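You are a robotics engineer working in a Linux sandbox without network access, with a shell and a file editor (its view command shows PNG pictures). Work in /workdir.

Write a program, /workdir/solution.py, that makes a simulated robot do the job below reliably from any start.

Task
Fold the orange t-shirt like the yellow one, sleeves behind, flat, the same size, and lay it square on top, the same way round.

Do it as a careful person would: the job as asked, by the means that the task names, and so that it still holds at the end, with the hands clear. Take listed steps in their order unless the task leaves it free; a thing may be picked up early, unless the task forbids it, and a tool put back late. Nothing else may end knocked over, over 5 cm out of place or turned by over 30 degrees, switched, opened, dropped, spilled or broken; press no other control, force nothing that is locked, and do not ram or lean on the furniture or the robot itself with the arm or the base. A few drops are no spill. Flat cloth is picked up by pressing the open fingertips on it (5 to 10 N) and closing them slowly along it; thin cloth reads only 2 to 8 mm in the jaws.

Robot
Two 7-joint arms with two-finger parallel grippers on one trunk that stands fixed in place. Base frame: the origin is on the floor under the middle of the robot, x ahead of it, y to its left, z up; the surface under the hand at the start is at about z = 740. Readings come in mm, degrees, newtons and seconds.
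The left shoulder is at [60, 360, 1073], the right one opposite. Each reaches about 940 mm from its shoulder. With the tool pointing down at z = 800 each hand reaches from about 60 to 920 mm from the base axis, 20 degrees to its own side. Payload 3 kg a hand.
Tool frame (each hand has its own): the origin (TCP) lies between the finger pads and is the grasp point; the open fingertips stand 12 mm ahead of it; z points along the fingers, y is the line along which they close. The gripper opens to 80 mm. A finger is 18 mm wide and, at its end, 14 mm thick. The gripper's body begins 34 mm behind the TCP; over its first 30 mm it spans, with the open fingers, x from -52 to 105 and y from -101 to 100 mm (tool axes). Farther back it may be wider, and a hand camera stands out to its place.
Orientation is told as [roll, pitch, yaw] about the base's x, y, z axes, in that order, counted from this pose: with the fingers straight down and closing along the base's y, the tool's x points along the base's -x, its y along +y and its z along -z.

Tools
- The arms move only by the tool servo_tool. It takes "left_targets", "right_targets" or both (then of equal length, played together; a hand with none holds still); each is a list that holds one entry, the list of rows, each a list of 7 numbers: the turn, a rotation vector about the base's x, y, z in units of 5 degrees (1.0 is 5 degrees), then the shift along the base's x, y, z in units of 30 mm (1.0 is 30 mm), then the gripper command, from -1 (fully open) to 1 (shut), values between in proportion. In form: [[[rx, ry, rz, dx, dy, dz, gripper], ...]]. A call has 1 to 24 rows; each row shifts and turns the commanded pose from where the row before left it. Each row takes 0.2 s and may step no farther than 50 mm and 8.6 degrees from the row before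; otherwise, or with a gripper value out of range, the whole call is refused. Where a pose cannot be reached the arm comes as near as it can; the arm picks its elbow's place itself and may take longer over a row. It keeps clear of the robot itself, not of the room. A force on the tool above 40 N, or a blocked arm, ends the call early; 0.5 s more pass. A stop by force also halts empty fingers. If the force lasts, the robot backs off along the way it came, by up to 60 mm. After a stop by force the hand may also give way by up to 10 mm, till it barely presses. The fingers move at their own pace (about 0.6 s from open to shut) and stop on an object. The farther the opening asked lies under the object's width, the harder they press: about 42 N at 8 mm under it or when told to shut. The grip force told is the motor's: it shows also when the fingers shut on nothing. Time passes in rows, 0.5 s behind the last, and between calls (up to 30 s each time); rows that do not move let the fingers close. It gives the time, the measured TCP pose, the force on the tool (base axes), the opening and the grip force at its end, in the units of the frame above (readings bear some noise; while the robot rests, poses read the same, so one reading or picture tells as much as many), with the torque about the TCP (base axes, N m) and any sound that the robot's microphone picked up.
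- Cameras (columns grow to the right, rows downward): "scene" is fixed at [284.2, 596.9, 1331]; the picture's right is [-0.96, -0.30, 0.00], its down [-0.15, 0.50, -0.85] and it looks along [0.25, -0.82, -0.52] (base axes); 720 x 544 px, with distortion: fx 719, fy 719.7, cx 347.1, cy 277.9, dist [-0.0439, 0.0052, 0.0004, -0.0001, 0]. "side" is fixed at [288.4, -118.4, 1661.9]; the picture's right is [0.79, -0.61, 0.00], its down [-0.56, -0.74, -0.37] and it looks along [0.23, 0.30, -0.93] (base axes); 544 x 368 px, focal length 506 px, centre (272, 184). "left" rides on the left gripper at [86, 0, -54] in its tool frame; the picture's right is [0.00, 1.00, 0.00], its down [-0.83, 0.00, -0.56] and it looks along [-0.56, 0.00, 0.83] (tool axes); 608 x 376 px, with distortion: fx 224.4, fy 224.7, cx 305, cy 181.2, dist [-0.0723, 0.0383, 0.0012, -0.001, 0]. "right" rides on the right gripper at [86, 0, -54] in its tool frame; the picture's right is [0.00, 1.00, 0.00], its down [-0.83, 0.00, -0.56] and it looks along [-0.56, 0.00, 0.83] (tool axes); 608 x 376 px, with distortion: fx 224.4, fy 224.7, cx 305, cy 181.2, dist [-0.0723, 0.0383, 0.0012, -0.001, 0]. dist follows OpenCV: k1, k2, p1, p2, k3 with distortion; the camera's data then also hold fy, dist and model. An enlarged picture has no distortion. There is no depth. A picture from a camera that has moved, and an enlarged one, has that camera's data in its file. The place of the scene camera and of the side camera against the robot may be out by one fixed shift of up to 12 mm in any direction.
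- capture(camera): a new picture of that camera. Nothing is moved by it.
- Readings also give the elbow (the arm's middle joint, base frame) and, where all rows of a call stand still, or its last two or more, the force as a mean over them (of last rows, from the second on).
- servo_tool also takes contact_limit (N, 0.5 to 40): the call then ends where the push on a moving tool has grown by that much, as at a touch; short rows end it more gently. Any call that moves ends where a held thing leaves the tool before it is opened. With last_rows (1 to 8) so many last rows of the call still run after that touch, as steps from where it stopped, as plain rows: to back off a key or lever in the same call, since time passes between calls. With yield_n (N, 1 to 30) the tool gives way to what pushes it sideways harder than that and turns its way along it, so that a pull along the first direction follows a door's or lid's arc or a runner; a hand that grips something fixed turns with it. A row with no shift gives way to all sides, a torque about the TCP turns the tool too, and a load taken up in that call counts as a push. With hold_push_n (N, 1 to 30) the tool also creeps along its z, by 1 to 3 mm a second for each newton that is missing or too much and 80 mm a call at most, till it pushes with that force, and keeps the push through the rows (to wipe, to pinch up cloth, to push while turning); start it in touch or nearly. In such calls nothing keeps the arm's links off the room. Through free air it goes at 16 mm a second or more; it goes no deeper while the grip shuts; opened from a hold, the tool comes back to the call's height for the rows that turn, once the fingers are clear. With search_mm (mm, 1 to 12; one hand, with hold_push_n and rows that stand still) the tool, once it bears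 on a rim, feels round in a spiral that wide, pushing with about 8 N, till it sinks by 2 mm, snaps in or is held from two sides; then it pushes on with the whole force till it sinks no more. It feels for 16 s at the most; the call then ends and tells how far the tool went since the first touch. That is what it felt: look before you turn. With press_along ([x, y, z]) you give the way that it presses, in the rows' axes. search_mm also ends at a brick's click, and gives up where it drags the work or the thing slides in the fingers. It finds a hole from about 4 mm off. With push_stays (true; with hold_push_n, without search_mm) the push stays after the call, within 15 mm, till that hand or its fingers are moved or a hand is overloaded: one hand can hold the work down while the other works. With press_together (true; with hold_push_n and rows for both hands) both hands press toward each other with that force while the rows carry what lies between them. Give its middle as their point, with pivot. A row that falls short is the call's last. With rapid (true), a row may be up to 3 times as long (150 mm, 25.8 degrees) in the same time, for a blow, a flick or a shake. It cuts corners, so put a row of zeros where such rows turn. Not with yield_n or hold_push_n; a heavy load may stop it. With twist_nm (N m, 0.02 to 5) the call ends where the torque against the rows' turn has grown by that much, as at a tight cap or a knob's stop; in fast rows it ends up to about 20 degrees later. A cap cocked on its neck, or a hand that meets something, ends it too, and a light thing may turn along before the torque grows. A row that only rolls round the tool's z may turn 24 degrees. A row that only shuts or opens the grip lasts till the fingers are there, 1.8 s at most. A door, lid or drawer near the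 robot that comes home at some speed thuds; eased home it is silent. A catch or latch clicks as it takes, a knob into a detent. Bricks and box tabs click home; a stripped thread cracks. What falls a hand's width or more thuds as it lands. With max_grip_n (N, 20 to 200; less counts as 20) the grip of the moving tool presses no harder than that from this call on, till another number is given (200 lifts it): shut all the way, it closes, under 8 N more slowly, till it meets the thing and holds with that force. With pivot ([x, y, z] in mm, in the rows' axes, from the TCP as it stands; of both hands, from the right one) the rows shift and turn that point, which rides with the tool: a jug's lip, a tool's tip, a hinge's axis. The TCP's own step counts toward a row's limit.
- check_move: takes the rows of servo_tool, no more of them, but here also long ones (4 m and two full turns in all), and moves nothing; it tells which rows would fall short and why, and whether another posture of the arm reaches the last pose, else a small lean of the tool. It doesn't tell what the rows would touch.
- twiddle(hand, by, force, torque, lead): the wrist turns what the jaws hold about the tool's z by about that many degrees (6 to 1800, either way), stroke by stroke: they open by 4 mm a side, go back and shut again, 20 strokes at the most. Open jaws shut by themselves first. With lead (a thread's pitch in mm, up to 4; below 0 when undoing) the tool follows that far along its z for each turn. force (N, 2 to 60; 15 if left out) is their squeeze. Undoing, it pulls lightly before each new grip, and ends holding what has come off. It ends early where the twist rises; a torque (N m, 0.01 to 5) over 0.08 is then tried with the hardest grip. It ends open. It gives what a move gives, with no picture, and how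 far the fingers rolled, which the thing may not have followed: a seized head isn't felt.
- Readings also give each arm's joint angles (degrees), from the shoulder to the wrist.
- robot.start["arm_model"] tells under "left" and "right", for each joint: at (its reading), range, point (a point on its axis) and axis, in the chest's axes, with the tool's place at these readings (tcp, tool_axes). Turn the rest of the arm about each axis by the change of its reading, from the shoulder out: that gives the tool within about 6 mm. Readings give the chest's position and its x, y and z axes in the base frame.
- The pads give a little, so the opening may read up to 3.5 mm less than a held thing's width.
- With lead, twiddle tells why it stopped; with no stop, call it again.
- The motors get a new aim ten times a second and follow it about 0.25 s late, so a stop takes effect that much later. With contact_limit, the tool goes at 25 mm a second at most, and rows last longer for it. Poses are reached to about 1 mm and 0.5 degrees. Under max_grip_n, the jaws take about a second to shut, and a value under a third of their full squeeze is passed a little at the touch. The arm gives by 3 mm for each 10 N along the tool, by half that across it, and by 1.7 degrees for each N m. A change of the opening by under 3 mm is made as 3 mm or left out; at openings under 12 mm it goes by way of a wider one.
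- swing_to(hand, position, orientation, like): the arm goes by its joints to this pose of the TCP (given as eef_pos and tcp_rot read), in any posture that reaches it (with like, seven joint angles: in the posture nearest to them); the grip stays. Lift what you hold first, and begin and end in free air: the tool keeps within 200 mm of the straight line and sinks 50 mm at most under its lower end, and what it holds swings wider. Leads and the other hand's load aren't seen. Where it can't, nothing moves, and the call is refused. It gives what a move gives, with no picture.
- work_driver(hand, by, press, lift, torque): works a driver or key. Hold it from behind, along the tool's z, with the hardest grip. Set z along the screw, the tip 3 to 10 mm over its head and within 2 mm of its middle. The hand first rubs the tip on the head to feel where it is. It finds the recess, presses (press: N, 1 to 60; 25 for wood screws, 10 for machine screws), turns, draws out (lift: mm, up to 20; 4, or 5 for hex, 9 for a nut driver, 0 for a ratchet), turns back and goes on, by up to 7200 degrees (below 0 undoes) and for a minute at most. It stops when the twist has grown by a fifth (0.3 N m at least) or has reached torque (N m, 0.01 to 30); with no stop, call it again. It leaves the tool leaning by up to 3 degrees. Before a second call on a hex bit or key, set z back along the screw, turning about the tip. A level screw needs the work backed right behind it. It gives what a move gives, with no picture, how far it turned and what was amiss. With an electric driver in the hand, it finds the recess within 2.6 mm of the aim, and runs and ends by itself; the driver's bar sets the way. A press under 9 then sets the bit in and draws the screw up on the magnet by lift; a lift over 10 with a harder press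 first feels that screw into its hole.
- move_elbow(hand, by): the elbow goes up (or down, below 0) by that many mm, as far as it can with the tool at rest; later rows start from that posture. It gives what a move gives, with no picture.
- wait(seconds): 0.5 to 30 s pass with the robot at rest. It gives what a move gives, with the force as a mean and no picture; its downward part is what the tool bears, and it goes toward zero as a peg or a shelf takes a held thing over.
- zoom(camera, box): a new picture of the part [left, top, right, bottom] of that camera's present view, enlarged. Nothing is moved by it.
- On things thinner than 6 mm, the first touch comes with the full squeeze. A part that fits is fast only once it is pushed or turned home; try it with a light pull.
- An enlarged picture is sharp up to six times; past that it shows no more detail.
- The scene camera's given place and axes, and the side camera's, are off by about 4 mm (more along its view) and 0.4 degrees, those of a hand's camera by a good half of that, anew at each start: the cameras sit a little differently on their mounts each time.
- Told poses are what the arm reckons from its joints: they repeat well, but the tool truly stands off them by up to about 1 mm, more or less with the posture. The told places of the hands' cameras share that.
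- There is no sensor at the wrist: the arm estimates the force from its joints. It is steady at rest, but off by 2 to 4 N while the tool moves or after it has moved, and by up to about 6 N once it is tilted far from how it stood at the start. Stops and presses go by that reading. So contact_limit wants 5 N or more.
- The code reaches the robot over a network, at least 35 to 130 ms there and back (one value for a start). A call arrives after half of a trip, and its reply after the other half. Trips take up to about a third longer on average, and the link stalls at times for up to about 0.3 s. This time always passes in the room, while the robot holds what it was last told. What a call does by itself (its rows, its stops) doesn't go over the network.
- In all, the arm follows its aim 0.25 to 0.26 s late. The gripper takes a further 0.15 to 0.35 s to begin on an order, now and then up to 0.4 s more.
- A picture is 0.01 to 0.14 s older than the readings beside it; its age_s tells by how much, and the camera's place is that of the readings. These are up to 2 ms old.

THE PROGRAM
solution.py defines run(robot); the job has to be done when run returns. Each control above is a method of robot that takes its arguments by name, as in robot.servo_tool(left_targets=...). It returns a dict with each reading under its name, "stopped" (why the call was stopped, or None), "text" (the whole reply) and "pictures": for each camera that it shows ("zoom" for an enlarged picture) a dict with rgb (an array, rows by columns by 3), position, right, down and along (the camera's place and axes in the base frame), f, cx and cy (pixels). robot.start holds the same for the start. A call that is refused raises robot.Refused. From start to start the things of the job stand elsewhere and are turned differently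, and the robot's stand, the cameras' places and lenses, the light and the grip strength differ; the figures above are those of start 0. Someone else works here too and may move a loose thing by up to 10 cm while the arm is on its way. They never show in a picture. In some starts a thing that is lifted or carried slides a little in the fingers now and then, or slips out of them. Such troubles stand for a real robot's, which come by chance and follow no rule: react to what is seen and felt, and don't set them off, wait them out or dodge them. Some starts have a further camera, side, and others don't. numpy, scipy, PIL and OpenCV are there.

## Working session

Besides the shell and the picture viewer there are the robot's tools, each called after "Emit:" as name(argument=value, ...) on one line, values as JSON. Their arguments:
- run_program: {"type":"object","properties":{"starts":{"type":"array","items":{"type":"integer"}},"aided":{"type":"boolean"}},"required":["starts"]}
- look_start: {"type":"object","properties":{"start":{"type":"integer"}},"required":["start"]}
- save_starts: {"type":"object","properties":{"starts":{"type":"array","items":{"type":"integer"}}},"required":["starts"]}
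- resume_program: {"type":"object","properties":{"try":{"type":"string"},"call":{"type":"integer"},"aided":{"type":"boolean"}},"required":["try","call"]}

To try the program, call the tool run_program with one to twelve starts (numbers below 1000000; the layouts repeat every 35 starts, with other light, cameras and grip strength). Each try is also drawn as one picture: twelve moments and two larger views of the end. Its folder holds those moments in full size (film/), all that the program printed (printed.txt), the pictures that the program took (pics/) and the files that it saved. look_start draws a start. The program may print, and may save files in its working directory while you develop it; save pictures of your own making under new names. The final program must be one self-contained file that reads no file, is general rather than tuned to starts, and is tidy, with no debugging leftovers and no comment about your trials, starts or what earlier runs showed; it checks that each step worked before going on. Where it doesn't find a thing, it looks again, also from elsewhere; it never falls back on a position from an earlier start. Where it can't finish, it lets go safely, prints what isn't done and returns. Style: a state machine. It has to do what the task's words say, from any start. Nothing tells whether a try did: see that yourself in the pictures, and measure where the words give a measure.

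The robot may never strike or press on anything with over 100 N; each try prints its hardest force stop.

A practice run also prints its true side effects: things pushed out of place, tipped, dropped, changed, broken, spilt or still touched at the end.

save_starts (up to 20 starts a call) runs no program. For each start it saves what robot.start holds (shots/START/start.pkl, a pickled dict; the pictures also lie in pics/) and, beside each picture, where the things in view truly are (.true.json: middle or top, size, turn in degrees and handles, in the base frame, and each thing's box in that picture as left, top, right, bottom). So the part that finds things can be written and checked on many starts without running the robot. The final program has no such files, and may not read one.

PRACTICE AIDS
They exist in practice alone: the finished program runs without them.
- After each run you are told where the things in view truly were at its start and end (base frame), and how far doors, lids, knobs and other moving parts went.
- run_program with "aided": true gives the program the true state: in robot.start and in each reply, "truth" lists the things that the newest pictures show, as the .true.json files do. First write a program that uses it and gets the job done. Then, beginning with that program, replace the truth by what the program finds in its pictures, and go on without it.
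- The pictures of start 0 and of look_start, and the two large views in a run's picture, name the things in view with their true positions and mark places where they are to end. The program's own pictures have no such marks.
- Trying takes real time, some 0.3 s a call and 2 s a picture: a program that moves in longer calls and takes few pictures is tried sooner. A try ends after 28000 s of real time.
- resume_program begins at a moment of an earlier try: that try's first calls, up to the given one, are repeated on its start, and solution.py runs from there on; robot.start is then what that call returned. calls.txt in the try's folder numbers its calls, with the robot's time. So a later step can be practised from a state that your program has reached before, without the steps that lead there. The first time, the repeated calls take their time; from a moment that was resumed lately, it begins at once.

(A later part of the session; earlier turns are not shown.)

```bash
cd /workdir; mkdir -p tmp; cat > tmp/ov.py <<'E'
import pickle, json, glob, numpy as np, cv2
for i in range(40):
    s=pickle.load(open(f'shots/{i}/start.pkl','rb'))
    th={}
    for f in glob.glob(f'shots/{i}/pics/*.true.json'):
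        for t in json.load(open(f))['things']: th[t['name']]=t
    print(i, list(s['pictures']), s['left_eef_pos'], s['right_eef_pos'], s['pictures']['scene']['position'], s['pictures']['side']['position'])
    for n,t in th.items():
        print('    ',n,{k:v for k,v in t.items() if k in('centre','size','yaw','foot_top_z','lies_open','top_z')})
E
python3 tmp/ov.py
```

```text
0 ['scene', 'right', 'left', 'side'] [573.0, 216.7, 1075.4] [596.5, -248.8, 1000.8] [ 284.2  596.9 1331. ] [ 288.4 -118.4 1661.9]
     orange t-shirt {'centre': [540.0, 55.0, 768.0], 'top_z': 814.0, 'lies_open': 0.19}
     folded yellow t-shirt {'centre': [542.0, 304.0, 771.0], 'size': [189.0, 229.0, 21.0], 'yaw': -78.0, 'foot_top_z': [761.0, 782.0]}
     folded green t-shirt {'centre': [555.0, 305.0, 750.0], 'size': [189.0, 229.0, 21.0], 'yaw': -81.0, 'foot_top_z': [738.0, 762.0]}
1 ['scene', 'right', 'left', 'side'] [550.0, 173.8, 1004.5] [492.1, -268.9, 1059.9] [ 852.9  246.6 1424. ] [ 280.8  -57.  1609.9]
     orange t-shirt {'centre': [597.0, -95.0, 768.0], 'top_z': 814.0, 'lies_open': 0.2}
     folded yellow t-shirt {'centre': [506.0, 313.0, 771.0], 'size': [189.0, 229.0, 21.0], 'yaw': -89.0, 'foot_top_z': [761.0, 782.0]}
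     folded green t-shirt {'centre': [517.0, 306.0, 750.0], 'size': [189.0, 229.0, 21.0], 'yaw': -91.0, 'foot_top_z': [738.0, 762.0]}
2 ['scene', 'right', 'left', 'side'] [409.0, -34.1, 1081.1] [374.5, -350.8, 1086.0] [ 805.9 -603.5 1330.3] [ 353.3 -193.  1599.8]
     orange t-shirt {'centre': [580.0, -239.0, 768.0], 'top_z': 814.0, 'lies_open': 0.19}
     folded yellow t-shirt {'centre': [566.0, 64.0, 771.0], 'size': [189.0, 229.0, 21.0], 'yaw': -100.0, 'foot_top_z': [761.0, 782.0]}
     folded green t-shirt {'centre': [575.0, 50.0, 750.0], 'size': [189.0, 229.0, 21.0], 'yaw': -103.0, 'foot_top_z': [738.0, 762.0]}
3 ['scene', 'right', 'left', 'side'] [623.6, 184.2, 1026.9] [616.6, -254.2, 1106.3] [1022.3 -304.5 1367.2] [ 314.8   96.5 1662.3]
     orange t-shirt {'centre': [596.0, -68.0, 768.0], 'top_z': 814.0, 'lies_open': 0.2}
     folded yellow t-shirt {'centre': [627.0, 254.0, 771.0], 'size': [189.0, 229.0, 21.0], 'yaw': -110.0, 'foot_top_z': [761.0, 782.0]}
     folded green t-shirt {'centre': [633.0, 246.0, 750.0], 'size': [189.0, 229.0, 21.0], 'yaw': -112.0, 'foot_top_z': [738.0, 762.0]}
4 ['scene', 'right', 'left', 'side'] [655.8, 114.0, 1046.2] [463.0, -343.9, 1046.0] [ 937.7 -529.8 1357.7] [ 239.3 -275.7 1621.8]
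     orange t-shirt {'centre': [546.0, -100.0, 768.0], 'top_z': 814.0, 'lies_open': 0.19}
     folded yellow t-shirt {'centre': [559.0, 317.0, 771.0], 'size': [189.0, 229.0, 21.0], 'yaw': -82.0, 'foot_top_z': [761.0, 782.0]}
     folded green t-shirt {'centre': [572.0, 316.0, 750.0], 'size': [189.0, 229.0, 21.0], 'yaw': -85.0, 'foot_top_z': [738.0, 762.0]}
5 ['scene', 'right', 'left', 'side'] [441.8, 375.9, 1095.7] [483.4, -38.4, 998.9] [  28.5  613.9 1419.1] [ 545.2  135.2 1626.2]
     orange t-shirt {'centre': [394.0, 129.0, 768.0], 'top_z': 814.0, 'lies_open': 0.19}
     folded yellow t-shirt {'centre': [467.0, 397.0, 771.0], 'size': [189.0, 229.0, 21.0], 'yaw': -90.0, 'foot_top_z': [761.0, 782.0]}
     folded green t-shirt {'centre': [478.0, 389.0, 750.0], 'size': [189.0, 229.0, 21.0], 'yaw': -92.0, 'foot_top_z': [738.0, 762.0]}
6 ['scene', 'right', 'left', 'side'] [651.0, 40.6, 1065.6] [390.6, -403.2, 1072.2] [ 846.4 -601.1 1443.7] [ 164.9 -198.6 1685.6]
     orange t-shirt {'centre': [427.0, -176.0, 768.0], 'top_z': 814.0, 'lies_open': 0.2}
     folded yellow t-shirt {'centre': [413.0, 202.0, 771.0], 'size': [189.0, 229.0, 21.0], 'yaw': -95.0, 'foot_top_z': [761.0, 782.0]}
     folded green t-shirt {'centre': [422.0, 188.0, 750.0], 'size': [189.0, 229.0, 21.0], 'yaw': -98.0, 'foot_top_z': [738.0, 762.0]}
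7 ['scene', 'right', 'left', 'side'] [533.8, 305.3, 1070.3] [539.2, -246.8, 1021.9] [ 897.2  -57.3 1536.7] [ 227.   160.4 1655.8]
     orange t-shirt {'centre': [533.0, 44.0, 768.0], 'top_z': 814.0, 'lies_open': 0.19}
     folded yellow t-shirt {'centre': [591.0, 344.0, 771.0], 'size': [189.0, 229.0, 21.0], 'yaw': -97.0, 'foot_top_z': [761.0, 782.0]}
     folded green t-shirt {'centre': [600.0, 329.0, 750.0], 'size': [189.0, 229.0, 21.0], 'yaw': -100.0, 'foot_top_z': [738.0, 762.0]}
8 ['scene', 'right', 'left', 'side'] [584.2, 336.3, 1024.2] [504.0, -100.8, 1024.5] [ 218.8  728.  1349.5] [ 122.6  169.9 1646.7]
     orange t-shirt {'centre': [485.0, 56.0, 768.0], 'top_z': 814.0, 'lies_open': 0.2}
     folded yellow t-shirt {'centre': [429.0, 457.0, 771.0], 'size': [189.0, 229.0, 21.0], 'yaw': -89.0, 'foot_top_z': [761.0, 782.0]}
     folded green t-shirt {'centre': [440.0, 449.0, 750.0], 'size': [189.0, 229.0, 21.0], 'yaw': -91.0, 'foot_top_z': [738.0, 762.0]}
9 ['scene', 'right', 'left', 'side'] [571.0, 377.2, 1082.1] [676.5, -163.5, 1008.7] [ 133.1  695.4 1426.6] [ 475.5   64.1 1754.1]
     orange t-shirt {'centre': [369.0, 9.0, 768.0], 'top_z': 814.0, 'lies_open': 0.19}
     folded yellow t-shirt {'centre': [457.0, 344.0, 771.0], 'size': [189.0, 229.0, 21.0], 'yaw': -63.0, 'foot_top_z': [761.0, 782.0]}
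     folded green t-shirt {'centre': [469.0, 339.0, 750.0], 'size': [189.0, 229.0, 21.0], 'yaw': -66.0, 'foot_top_z': [738.0, 762.0]}
     washing basket {'centre': [895.0, -5.0, 780.0], 'size': [310.0, 240.0, 80.0], 'yaw': -90.0, 'foot_top_z': [740.0, 820.0]}
10 ['scene', 'right', 'left', 'side'] [483.7, 219.2, 1056.6] [556.9, -145.3, 1048.8] [ 214.9 -574.4 1304.2] [ 194.3  161.9 1637.2]
     orange t-shirt {'centre': [412.0, 0.0, 768.0], 'top_z': 814.0, 'lies_open': 0.19}
     folded yellow t-shirt {'centre': [495.0, 309.0, 771.0], 'size': [189.0, 229.0, 21.0], 'yaw': -116.0, 'foot_top_z': [761.0, 782.0]}
     folded green t-shirt {'centre': [499.0, 303.0, 750.0], 'size': [189.0, 229.0, 21.0], 'yaw': -119.0, 'foot_top_z': [738.0, 762.0]}
11 ['scene', 'right', 'left', 'side'] [597.6, 309.2, 1028.8] [486.7, -185.4, 1005.2] [ 281.2  690.  1355.5] [ 534.5  -94.9 1676.6]
     orange t-shirt {'centre': [506.0, -15.0, 768.0], 'top_z': 814.0, 'lies_open': 0.19}
     folded yellow t-shirt {'centre': [494.0, 291.0, 771.0], 'size': [189.0, 229.0, 21.0], 'yaw': -79.0, 'foot_top_z': [761.0, 782.0]}
     folded green t-shirt {'centre': [508.0, 292.0, 750.0], 'size': [189.0, 229.0, 21.0], 'yaw': -82.0, 'foot_top_z': [738.0, 762.0]}
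12 ['scene', 'right', 'left', 'side'] [535.8, 131.0, 1091.9] [501.1, -328.4, 1083.4] [ 226.6  469.2 1415.7] [ 239.4 -205.3 1676.5]
     orange t-shirt {'centre': [504.0, -36.0, 768.0], 'top_z': 814.0, 'lies_open': 0.19}
     folded yellow t-shirt {'centre': [436.0, 252.0, 771.0], 'size': [189.0, 229.0, 21.0], 'yaw': -98.0, 'foot_top_z': [761.0, 782.0]}
     folded green t-shirt {'centre': [445.0, 237.0, 750.0], 'size': [189.0, 229.0, 21.0], 'yaw': -100.0, 'foot_top_z': [738.0, 762.0]}
13 ['scene', 'right', 'left', 'side'] [460.7, 272.3, 1001.8] [495.7, -217.3, 1051.3] [ 792.7 -261.1 1459.2] [ 158.   152.7 1663.3]
     orange t-shirt {'centre': [434.0, 33.0, 768.0], 'top_z': 814.0, 'lies_open': 0.19}
     folded yellow t-shirt {'centre': [380.0, 409.0, 771.0], 'size': [189.0, 229.0, 21.0], 'yaw': -76.0, 'foot_top_z': [761.0, 782.0]}
     folded green t-shirt {'centre': [393.0, 410.0, 750.0], 'size': [189.0, 229.0, 21.0], 'yaw': -78.0, 'foot_top_z': [738.0, 762.0]}
14 ['scene', 'right', 'left', 'side'] [575.7, 311.1, 1097.9] [585.4, -204.4, 1066.3] [ 325.6  631.6 1424. ] [ 283.2   86.5 1685.8]
     orange t-shirt {'centre': [516.0, 67.0, 768.0], 'top_z': 814.0, 'lies_open': 0.19}
     folded yellow t-shirt {'centre': [560.0, 478.0, 771.0], 'size': [189.0, 229.0, 21.0], 'yaw': -81.0, 'foot_top_z': [761.0, 782.0]}
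     folded green t-shirt {'centre': [573.0, 478.0, 750.0], 'size': [189.0, 229.0, 21.0], 'yaw': -83.0, 'foot_top_z': [738.0, 762.0]}
15 ['scene', 'right', 'left', 'side'] [571.1, 235.6, 1031.4] [515.2, -247.7, 1045.2] [ 900.7 -296.7 1427.9] [ 266.4  -17.6 1633.1]
     orange t-shirt {'centre': [606.0, -55.0, 768.0], 'top_z': 814.0, 'lies_open': 0.19}
     folded yellow t-shirt {'centre': [579.0, 356.0, 771.0], 'size': [189.0, 229.0, 21.0], 'yaw': -87.0, 'foot_top_z': [761.0, 782.0]}
     folded green t-shirt {'centre': [591.0, 350.0, 750.0], 'size': [189.0, 229.0, 21.0], 'yaw': -90.0, 'foot_top_z': [738.0, 762.0]}
16 ['scene', 'right', 'left', 'side'] [599.9, 19.0, 1074.8] [439.9, -398.0, 1093.3] [ -18.9 -611.1 1430.5] [ 510.4 -298.4 1687.1]
     orange t-shirt {'centre': [464.0, -148.0, 768.0], 'top_z': 814.0, 'lies_open': 0.19}
     folded yellow t-shirt {'centre': [462.0, 142.0, 771.0], 'size': [189.0, 229.0, 21.0], 'yaw': -68.0, 'foot_top_z': [761.0, 782.0]}
     folded green t-shirt {'centre': [475.0, 140.0, 750.0], 'size': [189.0, 229.0, 21.0], 'yaw': -71.0, 'foot_top_z': [738.0, 762.0]}
17 ['scene', 'right', 'left', 'side'] [594.8, 237.7, 1016.4] [499.0, -185.6, 1025.4] [ 798.9 -309.9 1455.3] [ 296.7   11.4 1645.3]
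     orange t-shirt {'centre': [533.0, 48.0, 768.0], 'top_z': 814.0, 'lies_open': 0.2}
     folded yellow t-shirt {'centre': [529.0, 401.0, 771.0], 'size': [189.0, 229.0, 21.0], 'yaw': -114.0, 'foot_top_z': [761.0, 782.0]}
     folded green t-shirt {'centre': [533.0, 395.0, 750.0], 'size': [189.0, 229.0, 21.0], 'yaw': -117.0, 'foot_top_z': [738.0, 762.0]}
18 ['scene', 'right', 'left', 'side'] [623.7, 253.3, 1023.9] [533.7, -312.3, 999.0] [ 881.8  222.8 1540.9] [ 330.4   23.6 1697.3]
     orange t-shirt {'centre': [513.0, -74.0, 768.0], 'top_z': 814.0, 'lies_open': 0.19}
     folded yellow t-shirt {'centre': [587.0, 268.0, 771.0], 'size': [189.0, 229.0, 21.0], 'yaw': -79.0, 'foot_top_z': [761.0, 782.0]}
     folded green t-shirt {'centre': [600.0, 269.0, 750.0], 'size': [189.0, 229.0, 21.0], 'yaw': -82.0, 'foot_top_z': [738.0, 762.0]}
19 ['scene', 'right', 'left', 'side'] [626.7, 198.4, 1102.8] [537.7, -356.2, 1056.8] [ 214.5  591.6 1322.1] [ 531.5  -36.2 1741.4]
     orange t-shirt {'centre': [537.0, -61.0, 768.0], 'top_z': 814.0, 'lies_open': 0.2}
     folded yellow t-shirt {'centre': [483.0, 243.0, 771.0], 'size': [189.0, 229.0, 21.0], 'yaw': -82.0, 'foot_top_z': [761.0, 782.0]}
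     folded green t-shirt {'centre': [497.0, 242.0, 750.0], 'size': [189.0, 229.0, 21.0], 'yaw': -85.0, 'foot_top_z': [738.0, 762.0]}
20 ['scene', 'right', 'left', 'side'] [480.0, 249.7, 1038.4] [519.1, -170.2, 1088.1] [1040.1  249.7 1372.9] [ 378.6  -49.3 1610.5]
     orange t-shirt {'centre': [641.0, 45.0, 768.0], 'top_z': 814.0, 'lies_open': 0.2}
     folded yellow t-shirt {'centre': [650.0, 381.0, 771.0], 'size': [189.0, 229.0, 21.0], 'yaw': -106.0, 'foot_top_z': [761.0, 782.0]}
     folded green t-shirt {'centre': [657.0, 371.0, 750.0], 'size': [189.0, 229.0, 21.0], 'yaw': -108.0, 'foot_top_z': [738.0, 762.0]}
21 ['scene', 'right', 'left', 'side'] [499.3, 242.4, 1037.3] [498.8, -140.9, 1066.2] [ 100.6 -518.2 1317.5] [ 206.5   35.  1650.8]
     orange t-shirt {'centre': [362.0, 26.0, 768.0], 'top_z': 814.0, 'lies_open': 0.19}
     folded yellow t-shirt {'centre': [405.0, 326.0, 771.0], 'size': [189.0, 229.0, 21.0], 'yaw': -62.0, 'foot_top_z': [761.0, 782.0]}
     folded green t-shirt {'centre': [418.0, 321.0, 750.0], 'size': [189.0, 229.0, 21.0], 'yaw': -65.0, 'foot_top_z': [738.0, 762.0]}
22 ['scene', 'right', 'left', 'side'] [475.0, 223.8, 1080.8] [603.6, -175.6, 1006.3] [ 287.5  563.4 1440.2] [ 188.4 -145.3 1636.5]
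     orange t-shirt {'centre': [463.0, -43.0, 768.0], 'top_z': 814.0, 'lies_open': 0.19}
     folded yellow t-shirt {'centre': [429.0, 325.0, 771.0], 'size': [189.0, 229.0, 21.0], 'yaw': -104.0, 'foot_top_z': [761.0, 782.0]}
     folded green t-shirt {'centre': [436.0, 314.0, 750.0], 'size': [189.0, 229.0, 21.0], 'yaw': -107.0, 'foot_top_z': [738.0, 762.0]}
     washing basket {'centre': [895.0, -55.0, 780.0], 'size': [310.0, 240.0, 80.0], 'yaw': -90.0, 'foot_top_z': [740.0, 820.0]}
23 ['scene', 'right', 'left', 'side'] [583.8, 198.0, 1026.1] [561.0, -267.6, 1042.2] [1011.9  151.2 1449.2] [ 324.8 -117.9 1595.2]
     orange t-shirt {'centre': [611.0, 26.0, 768.0], 'top_z': 814.0, 'lies_open': 0.2}
     folded yellow t-shirt {'centre': [819.0, 236.0, 771.0], 'size': [189.0, 229.0, 21.0], 'yaw': -126.0, 'foot_top_z': [761.0, 782.0]}
     folded green t-shirt {'centre': [829.0, 226.0, 750.0], 'size': [189.0, 229.0, 21.0], 'yaw': -128.0, 'foot_top_z': [738.0, 762.0]}
     washing basket {'centre': [877.0, -389.0, 780.0], 'size': [310.0, 240.0, 80.0], 'yaw': -135.0, 'foot_top_z': [740.0, 820.0]}
24 ['scene', 'right', 'left', 'side'] [650.7, 244.5, 1044.2] [549.8, -336.0, 1002.5] [ 426.9  568.7 1496.8] [ 425.7 -117.2 1767.3]
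     orange t-shirt {'centre': [447.0, -75.0, 768.0], 'top_z': 814.0, 'lies_open': 0.19}
     folded yellow t-shirt {'centre': [402.0, 370.0, 771.0], 'size': [189.0, 229.0, 21.0], 'yaw': -82.0, 'foot_top_z': [761.0, 782.0]}
     folded green t-shirt {'centre': [416.0, 369.0, 750.0], 'size': [189.0, 229.0, 21.0], 'yaw': -85.0, 'foot_top_z': [738.0, 762.0]}
25 ['scene', 'right', 'left', 'side'] [518.1, 189.3, 1042.0] [509.5, -218.0, 1007.7] [ 104.8  443.5 1312.8] [ 510.    67.6 1610.6]
     orange t-shirt {'centre': [523.0, 18.0, 768.0], 'top_z': 814.0, 'lies_open': 0.2}
     folded yellow t-shirt {'centre': [543.0, 346.0, 771.0], 'size': [189.0, 229.0, 21.0], 'yaw': -68.0, 'foot_top_z': [761.0, 782.0]}
     folded green t-shirt {'centre': [556.0, 344.0, 750.0], 'size': [189.0, 229.0, 21.0], 'yaw': -71.0, 'foot_top_z': [738.0, 762.0]}
26 ['scene', 'right', 'left', 'side'] [506.4, 249.0, 1019.6] [485.7, -203.8, 1014.9] [1075.4 -260.1 1351.9] [ 412.7  159.1 1601.6]
     orange t-shirt {'centre': [681.0, -41.0, 768.0], 'top_z': 814.0, 'lies_open': 0.19}
     folded yellow t-shirt {'centre': [735.0, 319.0, 771.0], 'size': [189.0, 229.0, 21.0], 'yaw': -107.0, 'foot_top_z': [761.0, 782.0]}
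     folded green t-shirt {'centre': [742.0, 309.0, 750.0], 'size': [189.0, 229.0, 21.0], 'yaw': -110.0, 'foot_top_z': [738.0, 762.0]}
27 ['scene', 'right', 'left', 'side'] [504.1, 228.4, 1022.9] [597.4, -268.9, 1004.7] [ 201.4 -588.4 1361.9] [ 440.6   33.  1683.1]
     orange t-shirt {'centre': [470.0, -13.0, 768.0], 'top_z': 814.0, 'lies_open': 0.19}
     folded yellow t-shirt {'centre': [497.0, 427.0, 771.0], 'size': [189.0, 229.0, 21.0], 'yaw': -59.0, 'foot_top_z': [761.0, 782.0]}
     folded green t-shirt {'centre': [509.0, 423.0, 750.0], 'size': [189.0, 229.0, 21.0], 'yaw': -61.0, 'foot_top_z': [738.0, 762.0]}
28 ['scene', 'right', 'left', 'side'] [632.3, 236.5, 1064.9] [543.1, -241.2, 1088.8] [ 834.5 -539.7 1355.2] [ 694.2   72.6 1651. ]
     orange t-shirt {'centre': [659.0, -3.0, 768.0], 'top_z': 814.0, 'lies_open': 0.19}
     folded yellow t-shirt {'centre': [725.0, 339.0, 771.0], 'size': [189.0, 229.0, 21.0], 'yaw': -58.0, 'foot_top_z': [761.0, 782.0]}
     folded green t-shirt {'centre': [737.0, 334.0, 750.0], 'size': [189.0, 229.0, 21.0], 'yaw': -61.0, 'foot_top_z': [738.0, 762.0]}
29 ['scene', 'right', 'left', 'side'] [595.7, 347.2, 1099.9] [552.3, -138.9, 1103.6] [  87.3  630.4 1389.6] [ 459.8   23.7 1708.6]
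     orange t-shirt {'centre': [555.0, 33.0, 768.0], 'top_z': 814.0, 'lies_open': 0.19}
     folded yellow t-shirt {'centre': [525.0, 438.0, 771.0], 'size': [189.0, 229.0, 21.0], 'yaw': -99.0, 'foot_top_z': [761.0, 782.0]}
     folded green t-shirt {'centre': [534.0, 423.0, 750.0], 'size': [189.0, 229.0, 21.0], 'yaw': -101.0, 'foot_top_z': [738.0, 762.0]}
30 ['scene', 'right', 'left', 'side'] [586.7, 104.4, 1063.3] [494.5, -277.8, 1073.1] [ 914.6 -251.9 1441. ] [ 345.3  -54.7 1633.7]
     orange t-shirt {'centre': [589.0, -85.0, 768.0], 'top_z': 814.0, 'lies_open': 0.19}
     folded yellow t-shirt {'centre': [543.0, 230.0, 771.0], 'size': [189.0, 229.0, 21.0], 'yaw': -72.0, 'foot_top_z': [761.0, 782.0]}
     folded green t-shirt {'centre': [556.0, 230.0, 750.0], 'size': [189.0, 229.0, 21.0], 'yaw': -75.0, 'foot_top_z': [738.0, 762.0]}
31 ['scene', 'right', 'left', 'side'] [568.8, 130.3, 1009.5] [508.8, -355.4, 1018.7] [ 136.9 -661.5 1410.8] [ 498.1 -229.  1680.5]
     orange t-shirt {'centre': [386.0, -110.0, 768.0], 'top_z': 814.0, 'lies_open': 0.19}
     folded yellow t-shirt {'centre': [413.0, 328.0, 771.0], 'size': [189.0, 229.0, 21.0], 'yaw': -97.0, 'foot_top_z': [761.0, 782.0]}
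     folded green t-shirt {'centre': [422.0, 313.0, 750.0], 'size': [189.0, 229.0, 21.0], 'yaw': -100.0, 'foot_top_z': [738.0, 762.0]}
32 ['scene', 'right', 'left', 'side'] [494.0, 223.1, 1017.0] [591.0, -326.7, 998.7] [ 303.2 -672.2 1365.4] [ 191.8  -58.1 1666.2]
     orange t-shirt {'centre': [460.0, -66.0, 768.0], 'top_z': 814.0, 'lies_open': 0.19}
     folded yellow t-shirt {'centre': [596.0, 259.0, 771.0], 'size': [189.0, 229.0, 21.0], 'yaw': -83.0, 'foot_top_z': [761.0, 782.0]}
     folded green t-shirt {'centre': [609.0, 257.0, 750.0], 'size': [189.0, 229.0, 21.0], 'yaw': -86.0, 'foot_top_z': [738.0, 762.0]}
33 ['scene', 'right', 'left', 'side'] [552.0, 116.5, 1009.3] [446.4, -358.0, 1046.6] [ 820.7 -385.5 1470.6] [ 185.7 -259.1 1657.6]
     orange t-shirt {'centre': [370.0, -81.0, 768.0], 'top_z': 814.0, 'lies_open': 0.19}
     folded yellow t-shirt {'centre': [429.0, 294.0, 771.0], 'size': [189.0, 229.0, 21.0], 'yaw': -69.0, 'foot_top_z': [761.0, 782.0]}
     folded green t-shirt {'centre': [442.0, 292.0, 750.0], 'size': [189.0, 229.0, 21.0], 'yaw': -71.0, 'foot_top_z': [738.0, 762.0]}
34 ['scene', 'right', 'left', 'side'] [422.0, 293.4, 1069.8] [668.3, -152.7, 1092.4] [ 583.9 -527.3 1436.7] [ 143.3   25.6 1670.5]
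     orange t-shirt {'centre': [507.0, 65.0, 768.0], 'top_z': 814.0, 'lies_open': 0.2}
     folded yellow t-shirt {'centre': [484.0, 343.0, 771.0], 'size': [189.0, 229.0, 21.0], 'yaw': -82.0, 'foot_top_z': [761.0, 782.0]}
     folded green t-shirt {'centre': [497.0, 342.0, 750.0], 'size': [189.0, 229.0, 21.0], 'yaw': -84.0, 'foot_top_z': [738.0, 762.0]}
35 ['scene', 'right', 'left', 'side'] [519.2, 310.1, 1018.3] [551.1, -231.8, 1009.5] [ 150.9  592.9 1378.9] [ 476.4   66.2 1689.2]
     orange t-shirt {'centre': [540.0, 55.0, 768.0], 'top_z': 814.0, 'lies_open': 0.19}
     folded yellow t-shirt {'centre': [542.0, 304.0, 771.0], 'size': [189.0, 229.0, 21.0], 'yaw': -78.0, 'foot_top_z': [761.0, 782.0]}
     folded green t-shirt {'centre': [555.0, 305.0, 750.0], 'size': [189.0, 229.0, 21.0], 'yaw': -81.0, 'foot_top_z': [738.0, 762.0]}
36 ['scene', 'right', 'left', 'side'] [567.5, 187.0, 1008.7] [527.6, -201.0, 1018.8] [ 858.3  147.9 1466.7] [ 252.5   78.7 1584.5]
     orange t-shirt {'centre': [597.0, -95.0, 768.0], 'top_z': 814.0, 'lies_open': 0.2}
     folded yellow t-shirt {'centre': [506.0, 313.0, 771.0], 'size': [189.0, 229.0, 21.0], 'yaw': -89.0, 'foot_top_z': [761.0, 782.0]}
     folded green t-shirt {'centre': [517.0, 306.0, 750.0], 'size': [189.0, 229.0, 21.0], 'yaw': -91.0, 'foot_top_z': [738.0, 762.0]}
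37 ['scene', 'right', 'left', 'side'] [483.6, 39.2, 1043.5] [491.6, -417.6, 1040.4] [   5.2 -539.  1329. ] [ 643.2 -147.9 1603.3]
     orange t-shirt {'centre': [580.0, -239.0, 768.0], 'top_z': 814.0, 'lies_open': 0.19}
     folded yellow t-shirt {'centre': [566.0, 64.0, 771.0], 'size': [189.0, 229.0, 21.0], 'yaw': -100.0, 'foot_top_z': [761.0, 782.0]}
     folded green t-shirt {'centre': [575.0, 50.0, 750.0], 'size': [189.0, 229.0, 21.0], 'yaw': -103.0, 'foot_top_z': [738.0, 762.0]}
38 ['scene', 'right', 'left', 'side'] [594.9, 236.1, 1011.3] [542.8, -216.2, 1099.0] [ 235.1 -555.7 1340.4] [ 628.5   10.  1647.1]
     orange t-shirt {'centre': [596.0, -68.0, 768.0], 'top_z': 814.0, 'lies_open': 0.2}
     folded yellow t-shirt {'centre': [627.0, 254.0, 771.0], 'size': [189.0, 229.0, 21.0], 'yaw': -110.0, 'foot_top_z': [761.0, 782.0]}
     folded green t-shirt {'centre': [633.0, 246.0, 750.0], 'size': [189.0, 229.0, 21.0], 'yaw': -112.0, 'foot_top_z': [738.0, 762.0]}
39 ['scene', 'right', 'left', 'side'] [604.0, 210.4, 1095.9] [521.3, -301.8, 1084.1] [ 943.4 -425.5 1402.8] [ 379.8  -37.4 1706. ]
     orange t-shirt {'centre': [546.0, -100.0, 768.0], 'top_z': 814.0, 'lies_open': 0.19}
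     folded yellow t-shirt {'centre': [559.0, 317.0, 771.0], 'size': [189.0, 229.0, 21.0], 'yaw': -82.0, 'foot_top_z': [761.0, 782.0]}
     folded green t-shirt {'centre': [572.0, 316.0, 750.0], 'size': [189.0, 229.0, 21.0], 'yaw': -85.0, 'foot_top_z': [738.0, 762.0]}
```

```bash
cd /workdir; cat > tmp/geo.py <<'E'
import numpy as np, cv2, pickle, json, glob
def project(p, P):
    P=np.asarray(P,float); d=P-np.asarray(p['position'])
    x=d@np.asarray(p['right']); y=d@np.asarray(p['down']); z=d@np.asarray(p['along'])
    ok=z>1
    z=np.where(ok,z,1); x=x/z; y=y/z
    r2=x*x+y*y
    if 'dist' in p and p['dist'] is not None:
        k1,k2,p1,p2,k3=p['dist']
        s=1+k1*r2+k2*r2*r2+k3*r2**3
        x,y=x*s+2*p1*x*y+p2*(r2+2*x*x), y*s+p1*(r2+2*y*y)+2*p2*x*y
    u=p['f']*x+p['cx']; v=p.get('fy',p['f'])*y+p['cy']
    u=np.where(ok&(r2<4),u,-1e4)
    return u,v
def ortho(p, x0,x1,y0,y1,z,res=2.0):
    xs=np.arange(x1,x0,-res); ys=np.arange(y1,y0,-res)
    X,Y=np.meshgrid(xs,ys,indexing='ij')
    u,v=project(p,np.stack([X,Y,np.full_like(X,z)],-1))
    return cv2.remap(p['rgb'],u.astype('f4'),v.astype('f4'),cv2.INTER_LINEAR)
def truth(i):
    th={}
    for f in glob.glob(f'shots/{i}/pics/*.true.json'):
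        for t in json.load(open(f))['things']: th[t['name']]=t
    return th
def loadpic(f):
    p=json.load(open(f.replace('.png','.json'))); p['rgb']=cv2.imread(f)[...,::-1].copy(); return p
def save(f,im): cv2.imwrite(f,np.ascontiguousarray(im[...,::-1]) if im.ndim==3 else im)
def tile(ims,n):
    h=max(i.shape[0] for i in ims); w=max(i.shape[1] for i in ims)
    ims=[np.pad(i,((0,h-i.shape[0]),(0,w-i.shape[1]),(0,0))) for i in ims]
    while len(ims)%n: ims.append(np.zeros_like(ims[0]))
    return np.vstack([np.hstack(ims[k:k+n]) for k in range(0,len(ims),n)])
E
cat > tmp/m1.py <<'E'
import sys; sys.path.insert(0,'tmp')
from geo import *
ims=[]
for i in range(35):
    s=pickle.load(open(f'shots/{i}/start.pkl','rb'))
    acc=np.zeros((200,300,3),np.uint8)
    for c in ['scene','side','left','right']:
        o=ortho(s['pictures'][c],150,1150,-750,750,740,5)
        m=o.sum(-1)>0
        acc[m]=o[m]
    cv2.putText(acc,str(i),(5,20),0,0.7,(255,255,255),2)
    ims.append(acc)
save('tmp/m1.png',tile(ims,6))
ims=[]
for i in range(35):
    s=pickle.load(open(f'shots/{i}/start.pkl','rb'))
    acc=cv2.resize(s['pictures']['side']['rgb'],None,fx=.6,fy=.6,interpolation=cv2.INTER_AREA)
    cv2.putText(acc,str(i),(5,20),0,0.7,(255,255,255),2)
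    ims.append(acc)
save('tmp/m2.png',tile(ims,6))
E
python3 tmp/m1.py
```

```text
(no output)
```

View /workdir/tmp/m1.png

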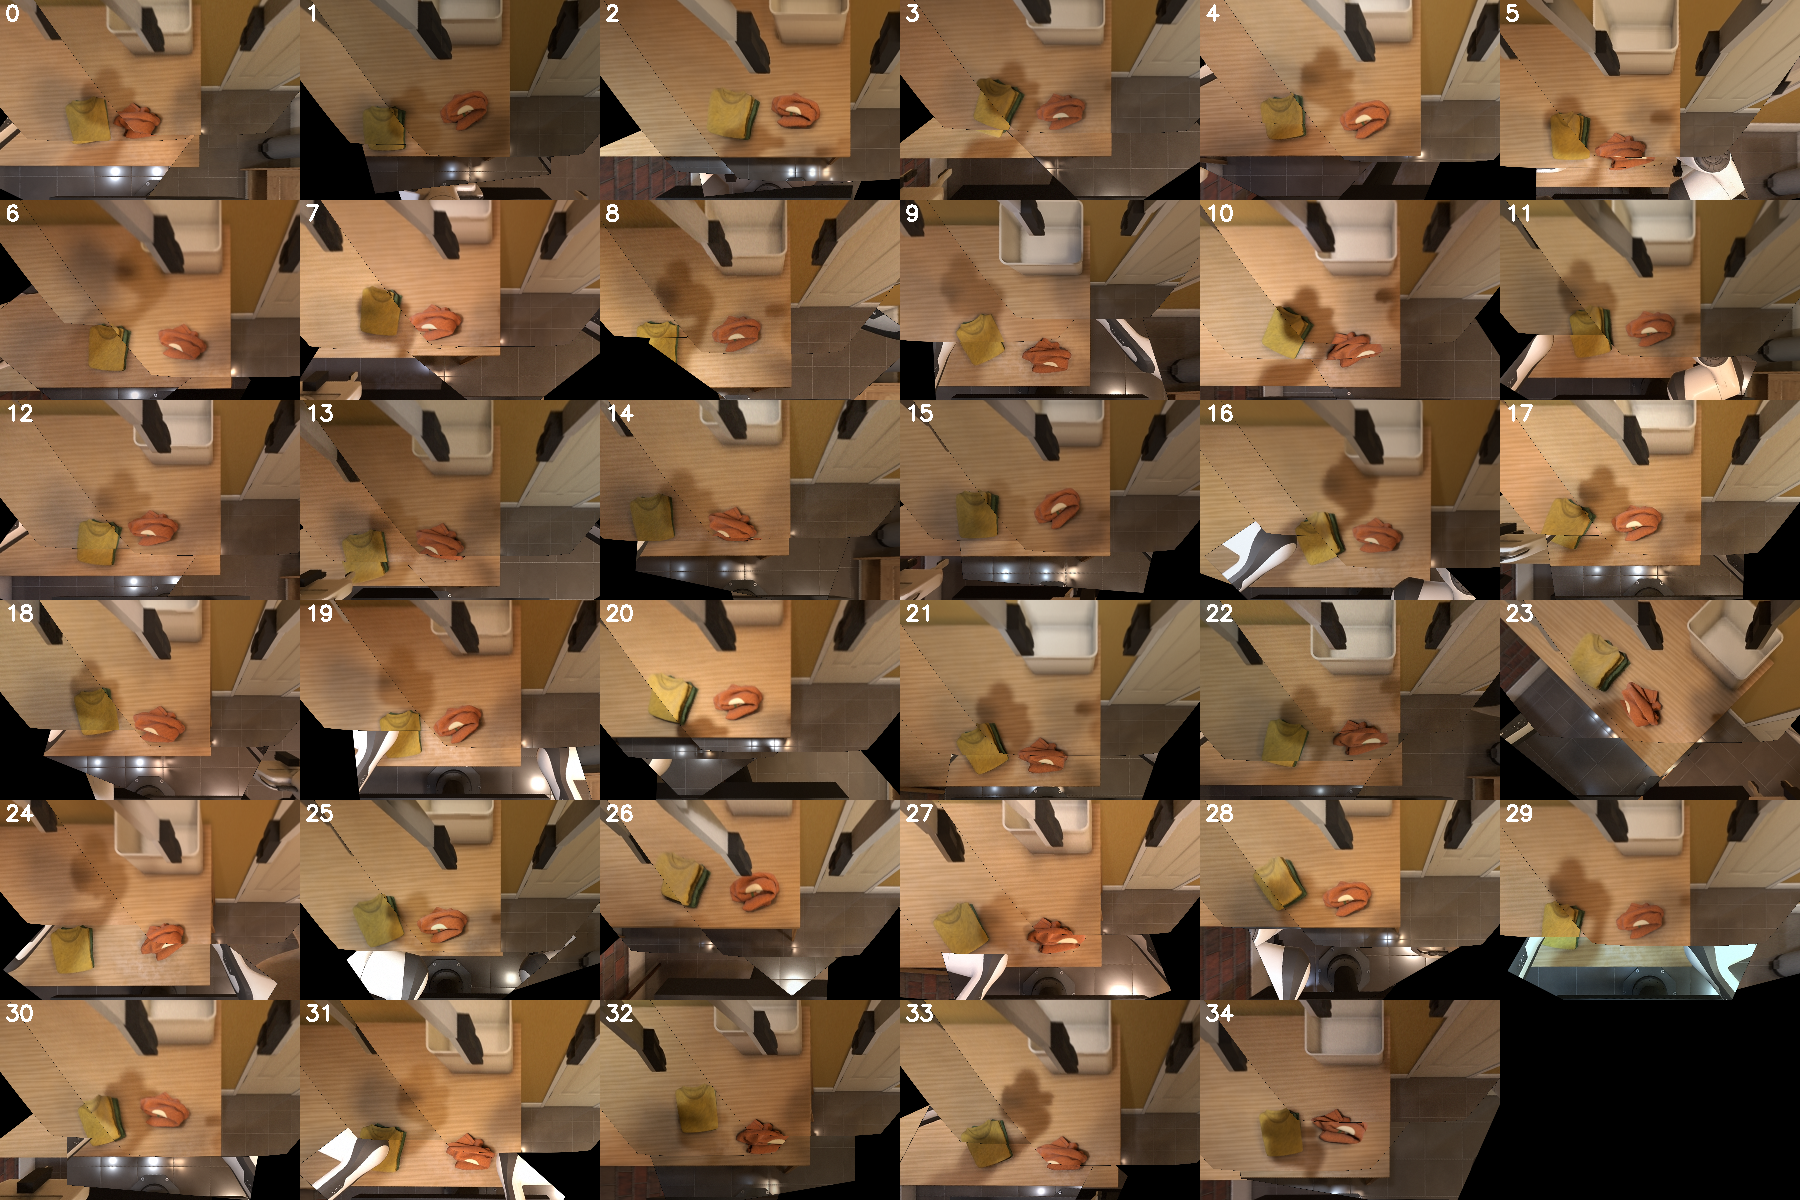

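View /workdir/tmp/m2.png

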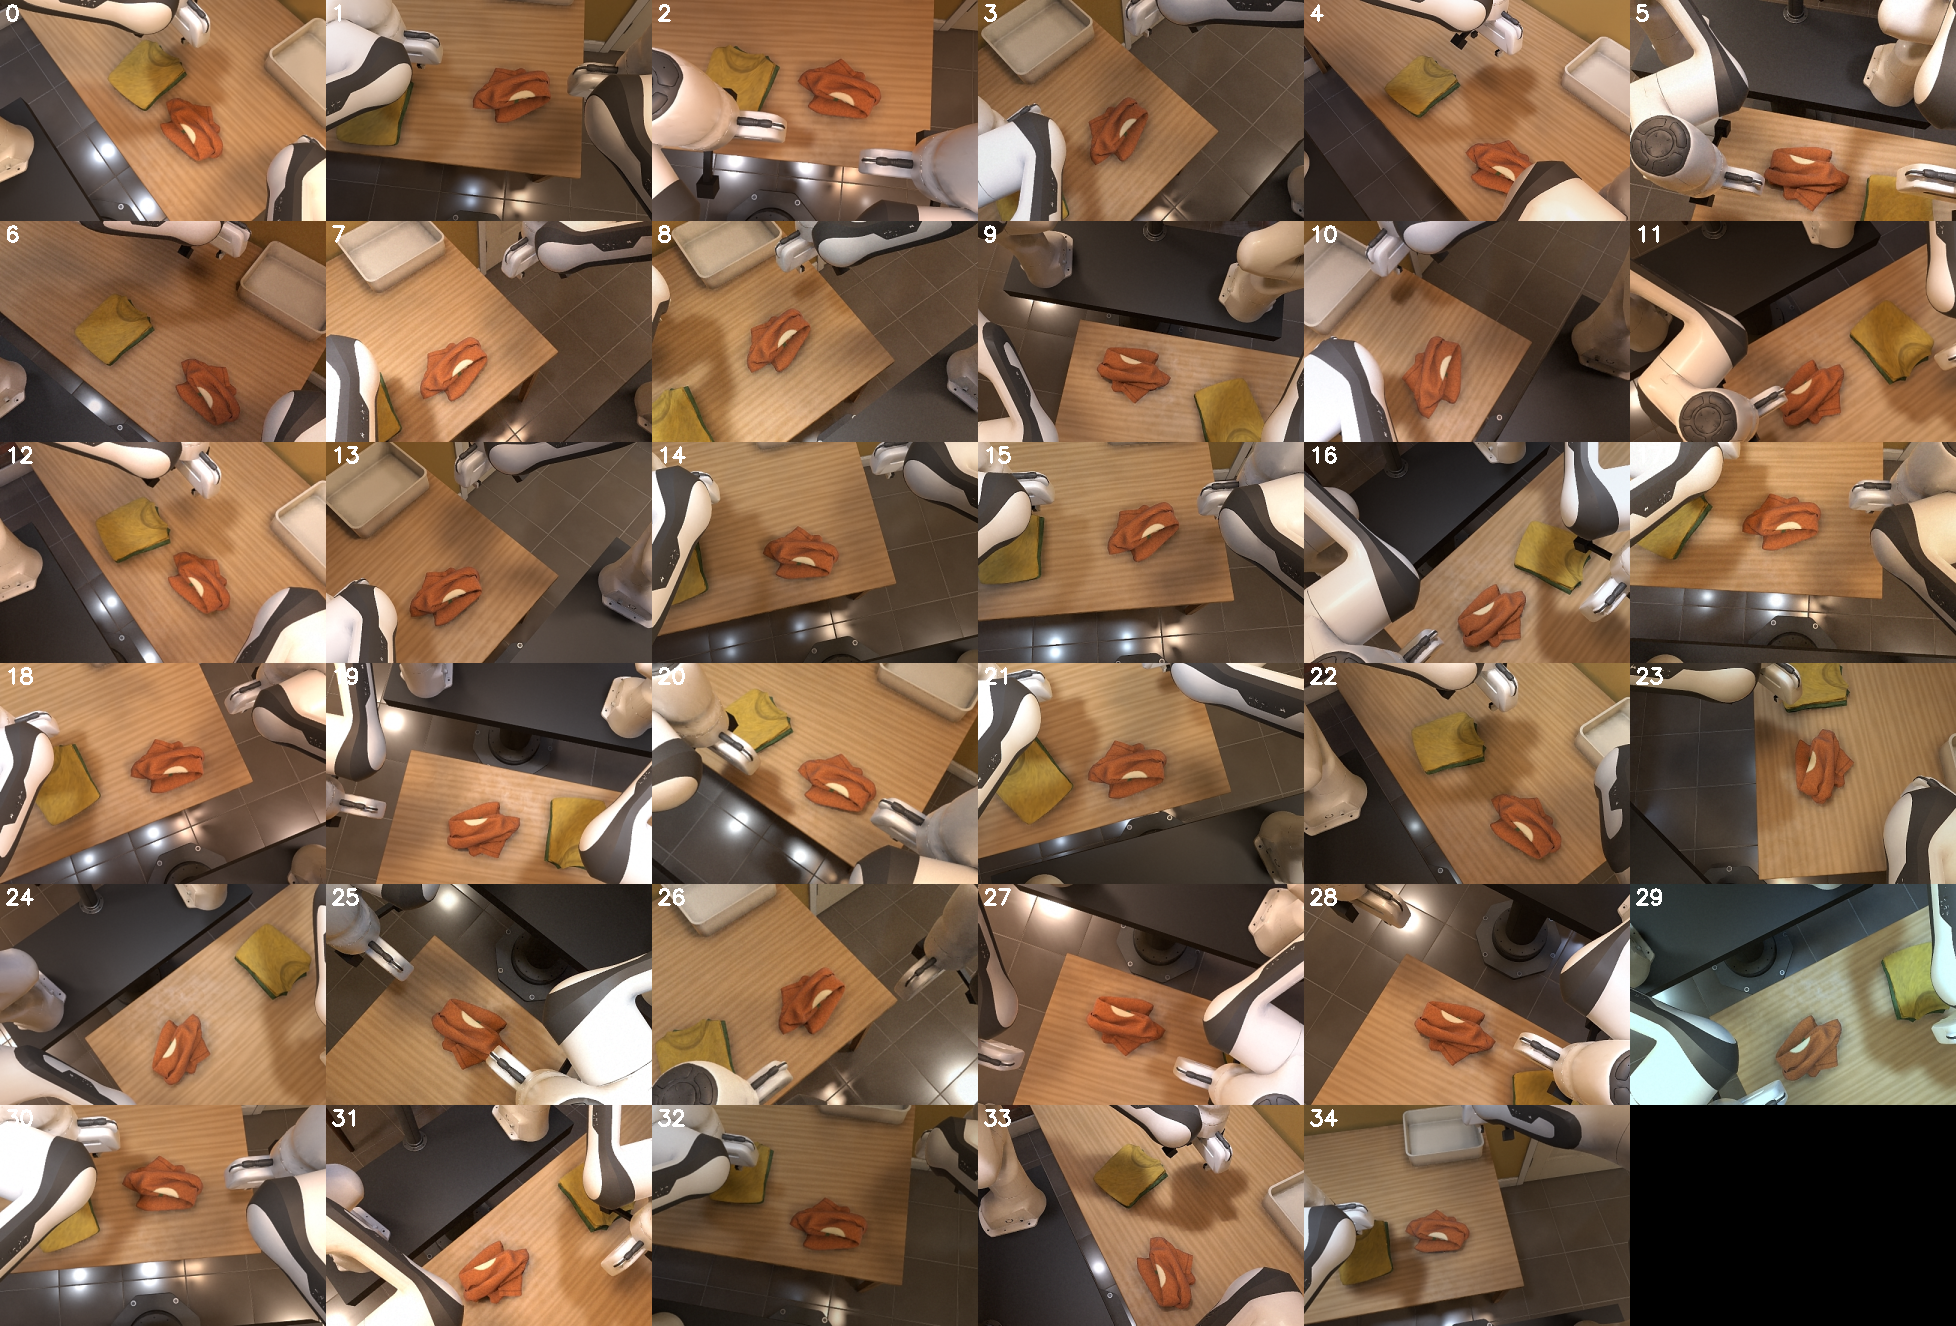

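```bash
cd /workdir; cat > tmp/lib0.py <<'E'
import time, json, pickle
import numpy as np
from scipy.spatial.transform import Rotation as Rot
HANDS=('left','right')
def rot(r=0,p=0,y=0): return Rot.from_euler('xyz',[r,p,y],degrees=True)
class B:
    def __init__(s,robot):
        s.r=robot; s.last=robot.start; s.t0=time.time()
        s.g={h:(-1.0 if robot.start[h+'_width']>20 else 1.0) for h in HANDS}
    def pos(s,h): return np.array(s.last[h+'_eef_pos'],float)
    def ori(s,h): return rot(*s.last[h+'_tcp_rot'])
    def log(s,tag=''):
        l=s.last
        print(f"[{tag}] t={l['t']} real={time.time()-s.t0:.0f} stop={l['stopped']}",*[f"\n    {h} {l[h+'_eef_pos']} {l[h+'_tcp_rot']} F{l[h+'_ft_force']} w{l[h+'_width']} gf{l[h+'_gripper_force']}" for h in HANDS])
        for t in l.get('truth',[]) or []:
            if 'orange' in str(t): print('    ',t)
    def move(s,step=40,astep=8,hold=0,**kw):
        tg={h:kw.pop(h) for h in HANDS if h in kw}
        n=1; d={}
        for h,(p,R) in tg.items():
            dp=np.array(p,float)-s.pos(h); dr=(R*s.ori(h).inv()).as_rotvec(degrees=True) if R is not None else np.zeros(3)
            d[h]=(dp,dr); n=max(n,int(np.ceil(np.linalg.norm(dp)/step)),int(np.ceil(np.linalg.norm(dr)/astep)))
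        rows={h:[[*(dr/n/5),*(dp/n/30),s.g[h]]]*n+[[0]*6+[s.g[h]]]*hold for h,(dp,dr) in d.items()}
        for k in range(0,n+hold,24):
            s.last=s.r.servo_tool(**{h+'_targets':[[list(map(float,x)) for x in v[k:k+24]]] for h,v in rows.items()},**kw)
            if s.last['stopped']: break
        return s.last
    def grip(s,n=1,**kw):
        tg={h:kw.pop(h) for h in HANDS if h in kw}
        rows={h:[[0]*6+[float(s.g[h]+(g-s.g[h])*(k+1)/n)] for k in range(n)] for h,g in tg.items()}
        s.g.update(tg)
        s.last=s.r.servo_tool(**{h+'_targets':[v] for h,v in rows.items()},**kw)
        return s.last
    def cap(s,c):
        r=s.r.capture(camera=c); 
        if 'truth' in r: 
            for t in r['truth']:
                if 'orange' in str(t): print('    ',t)
        return r['pictures'][c]
    def zoom(s,c,box):
        return s.r.zoom(camera=c,box=[int(x) for x in box])['pictures']['zoom']
E
cat tmp/lib0.py > solution.py; cat >> solution.py <<'E'
def run(robot):
    b=B(robot)
    print(robot.start.keys()); print(robot.start.get('truth'))
    print([m for m in dir(robot) if not m.startswith('_')])
    r=b.move(left=([560,304,1050],rot(0,30,0)),right=([560,-20,1050],rot(0,30,0))); b.log('above')
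    print(r.keys()); print(r['text']); print(r['pictures'].keys())
    p=b.cap('left'); b.log('cap'); b.cap('right')
    z=b.zoom('left',[200,80,410,290]); print({k:(v if k!='rgb' else v.shape) for k,v in z.items()}); b.log('zoom')
    z=b.zoom('right',[220,80,430,290])
    z=b.zoom('right',[0,0,608,376]); print({k:(v if k!='rgb' else v.shape) for k,v in z.items()}); b.log('zoom')
    b.move(left=([450,400,1100],rot()),right=([520,170,850],rot(0,0,0))); b.log('over')
    b.move(right=([520,165,770],rot(0,0,0))); b.log('over')
    b.move(right=([520,165,740],None),contact_limit=6); b.log('down')
    b.grip(n=10,right=1,hold_push_n=6); b.log('grip')
    b.move(right=([520,50,1000],rot())); b.log('lift')
    b.cap('scene'); b.cap('side')
    b.move(right=([520,0,1350],rot())); b.log('lift')
    b.move(left=([500,350,1100],rot(0,0,-90))); b.log('look')
    b.cap('scene'); b.cap('side'); b.cap('left')
E
```

```text
(no output)
```

Emit:
run_program(starts=[0], aided=true)

```text
start 0: the program ran to its end; ended at 20 s after 18 calls; force stops 1, the hardest at 40 N; side effects: none; picture: runs/004_start0/film.png
truly, at the start (base frame, mm): orange t-shirt middle [540.0, 55.0, 768.0], its own corners (two of the hem, then the upper outer ends) [[545.0, 98.0, 742.0], [528.0, 29.0, 741.0], [608.0, 72.0, 751.0], [575.0, 125.0, 741.0]], the middle of its top edge [578.0, 108.0, 754.0], 19% lying open; folded yellow t-shirt middle [542.0, 304.0, 771.0], turned -78.0 degrees; folded green t-shirt middle [555.0, 305.0, 750.0], turned -81.0 degrees
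truly, at the end (base frame, mm): orange t-shirt middle [540.0, 55.0, 767.0], its own corners (two of the hem, then the upper outer ends) [[545.0, 97.0, 742.0], [528.0, 29.0, 741.0], [608.0, 72.0, 751.0], [575.0, 125.0, 741.0]], the middle of its top edge [578.0, 108.0, 754.0], 19% lying open; folded yellow t-shirt middle [541.0, 296.0, 771.0], turned -77.0 degrees; folded green t-shirt middle [555.0, 303.0, 750.0], turned -81.0 degrees
75.0, 125.0, 741.0]], 'lies_open': 0.19, 'neck': [578.0, 108.0, 754.0]}
     {'name': 'orange t-shirt', 'centre': [540.0, 55.0, 767.0], 'corners': [[531.0, 188.0, 742.0], [459.0, 87.0, 760.0], [557.0, -55.0, 765.0], [637.0, 89.0, 742.0]], 'top_z': 814.0, 'own_corners': [[545.0, 97.0, 742.0], [528.0, 29.0, 741.0], [608.0, 72.0, 751.0], [575.0, 125.0, 741.0]], 'lies_open': 0.19, 'neck': [578.0, 108.0, 754.0]}
[lift] t=15.6 real=50 stop=None 
    left [449.6, 400.0, 1098.7] [0.0, 0.3, 0.1] F[-0.5, -0.5, -0.9] w79.9 gf0.1 
    right [519.6, -0.3, 1349.3] [0.2, 0.0, -0.2] F[-0.3, -0.6, -2.3] w0.0 gf29.4
     {'name': 'orange t-shirt', 'centre': [540.0, 55.0, 767.0], 'corners': [[531.0, 188.0, 742.0], [459.0, 87.0, 760.0], [557.0, -55.0, 765.0], [637.0, 89.0, 742.0]], 'top_z': 814.0, 'own_corners': [[545.0, 97.0, 742.0], [528.0, 29.0, 741.0], [608.0, 72.0, 751.0], [575.0, 125.0, 741.0]], 'lies_open': 0.19, 'neck': [578.0, 108.0, 754.0]}
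[look] t=19.4 real=54 stop=None 
    left [499.6, 350.5, 1099.9] [-0.2, -0.1, -90.0] F[-2.5, -1.0, -0.3] w79.9 gf0.0 
    right [520.2, -0.1, 1349.2] [0.0, 0.1, -0.2] F[-0.1, -1.6, -1.4] w0.0 gf29.9
     {'name': 'orange t-shirt', 'centre': [540.0, 55.0, 767.0], 'corners': [[531.0, 188.0, 742.0], [459.0, 87.0, 760.0], [557.0, -55.0, 765.0], [637.0, 89.0, 742.0]], 'top_z': 814.0, 'own_corners': [[545.0, 97.0, 742.0], [528.0, 29.0, 741.0], [608.0, 72.0, 751.0], [575.0, 125.0, 741.0]], 'lies_open': 0.19, 'neck': [578.0, 108.0, 754.0]}
     {'name': 'orange t-shirt', 'centre': [540.0, 55.0, 767.0], 'corners': [[531.0, 188.0, 742.0], [459.0, 87.0, 760.0], [557.0, -55.0, 765.0], [637.0, 89.0, 742.0]], 'top_z': 814.0, 'own_corners': [[545.0, 97.0, 742.0], [528.0, 29.0, 741.0], [608.0, 72.0, 751.0], [575.0, 125.0, 741.0]], 'lies_open': 0.19, 'neck': [578.0, 108.0, 754.0]}
     {'name': 'orange t-shirt', 'centre': [540.0, 55.0, 767.0], 'corners': [[531.0, 188.0, 742.0], [459.0, 87.0, 760.0], [557.0, -55.0, 765.0], [637.0, 89.0, 742.0]], 'top_z': 814.0, 'own_corners': [[545.0, 97.0, 742.0], [528.0, 29.0, 741.0], [608.0, 72.0, 751.0], [575.0, 125.0, 741.0]], 'lies_open': 0.19, 'neck': [578.0, 108.0, 754.0]}
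     {'name': 'orange t-shirt', 'centre': [540.0, 55.0, 767.0], 'corners': [[531.0, 188.0, 742.0], [459.0, 87.0, 760.0], [557.0, -55.0, 765.0], [637.0, 89.0, 742.0]], 'top_z': 814.0, 'own_corners': [[545.0, 97.0, 742.0], [528.0, 29.0, 741.0], [608.0, 72.0, 751.0], [575.0, 125.0, 741.0]], 'lies_open': 0.19, 'neck': [578.0, 108.0, 754.0]}
```

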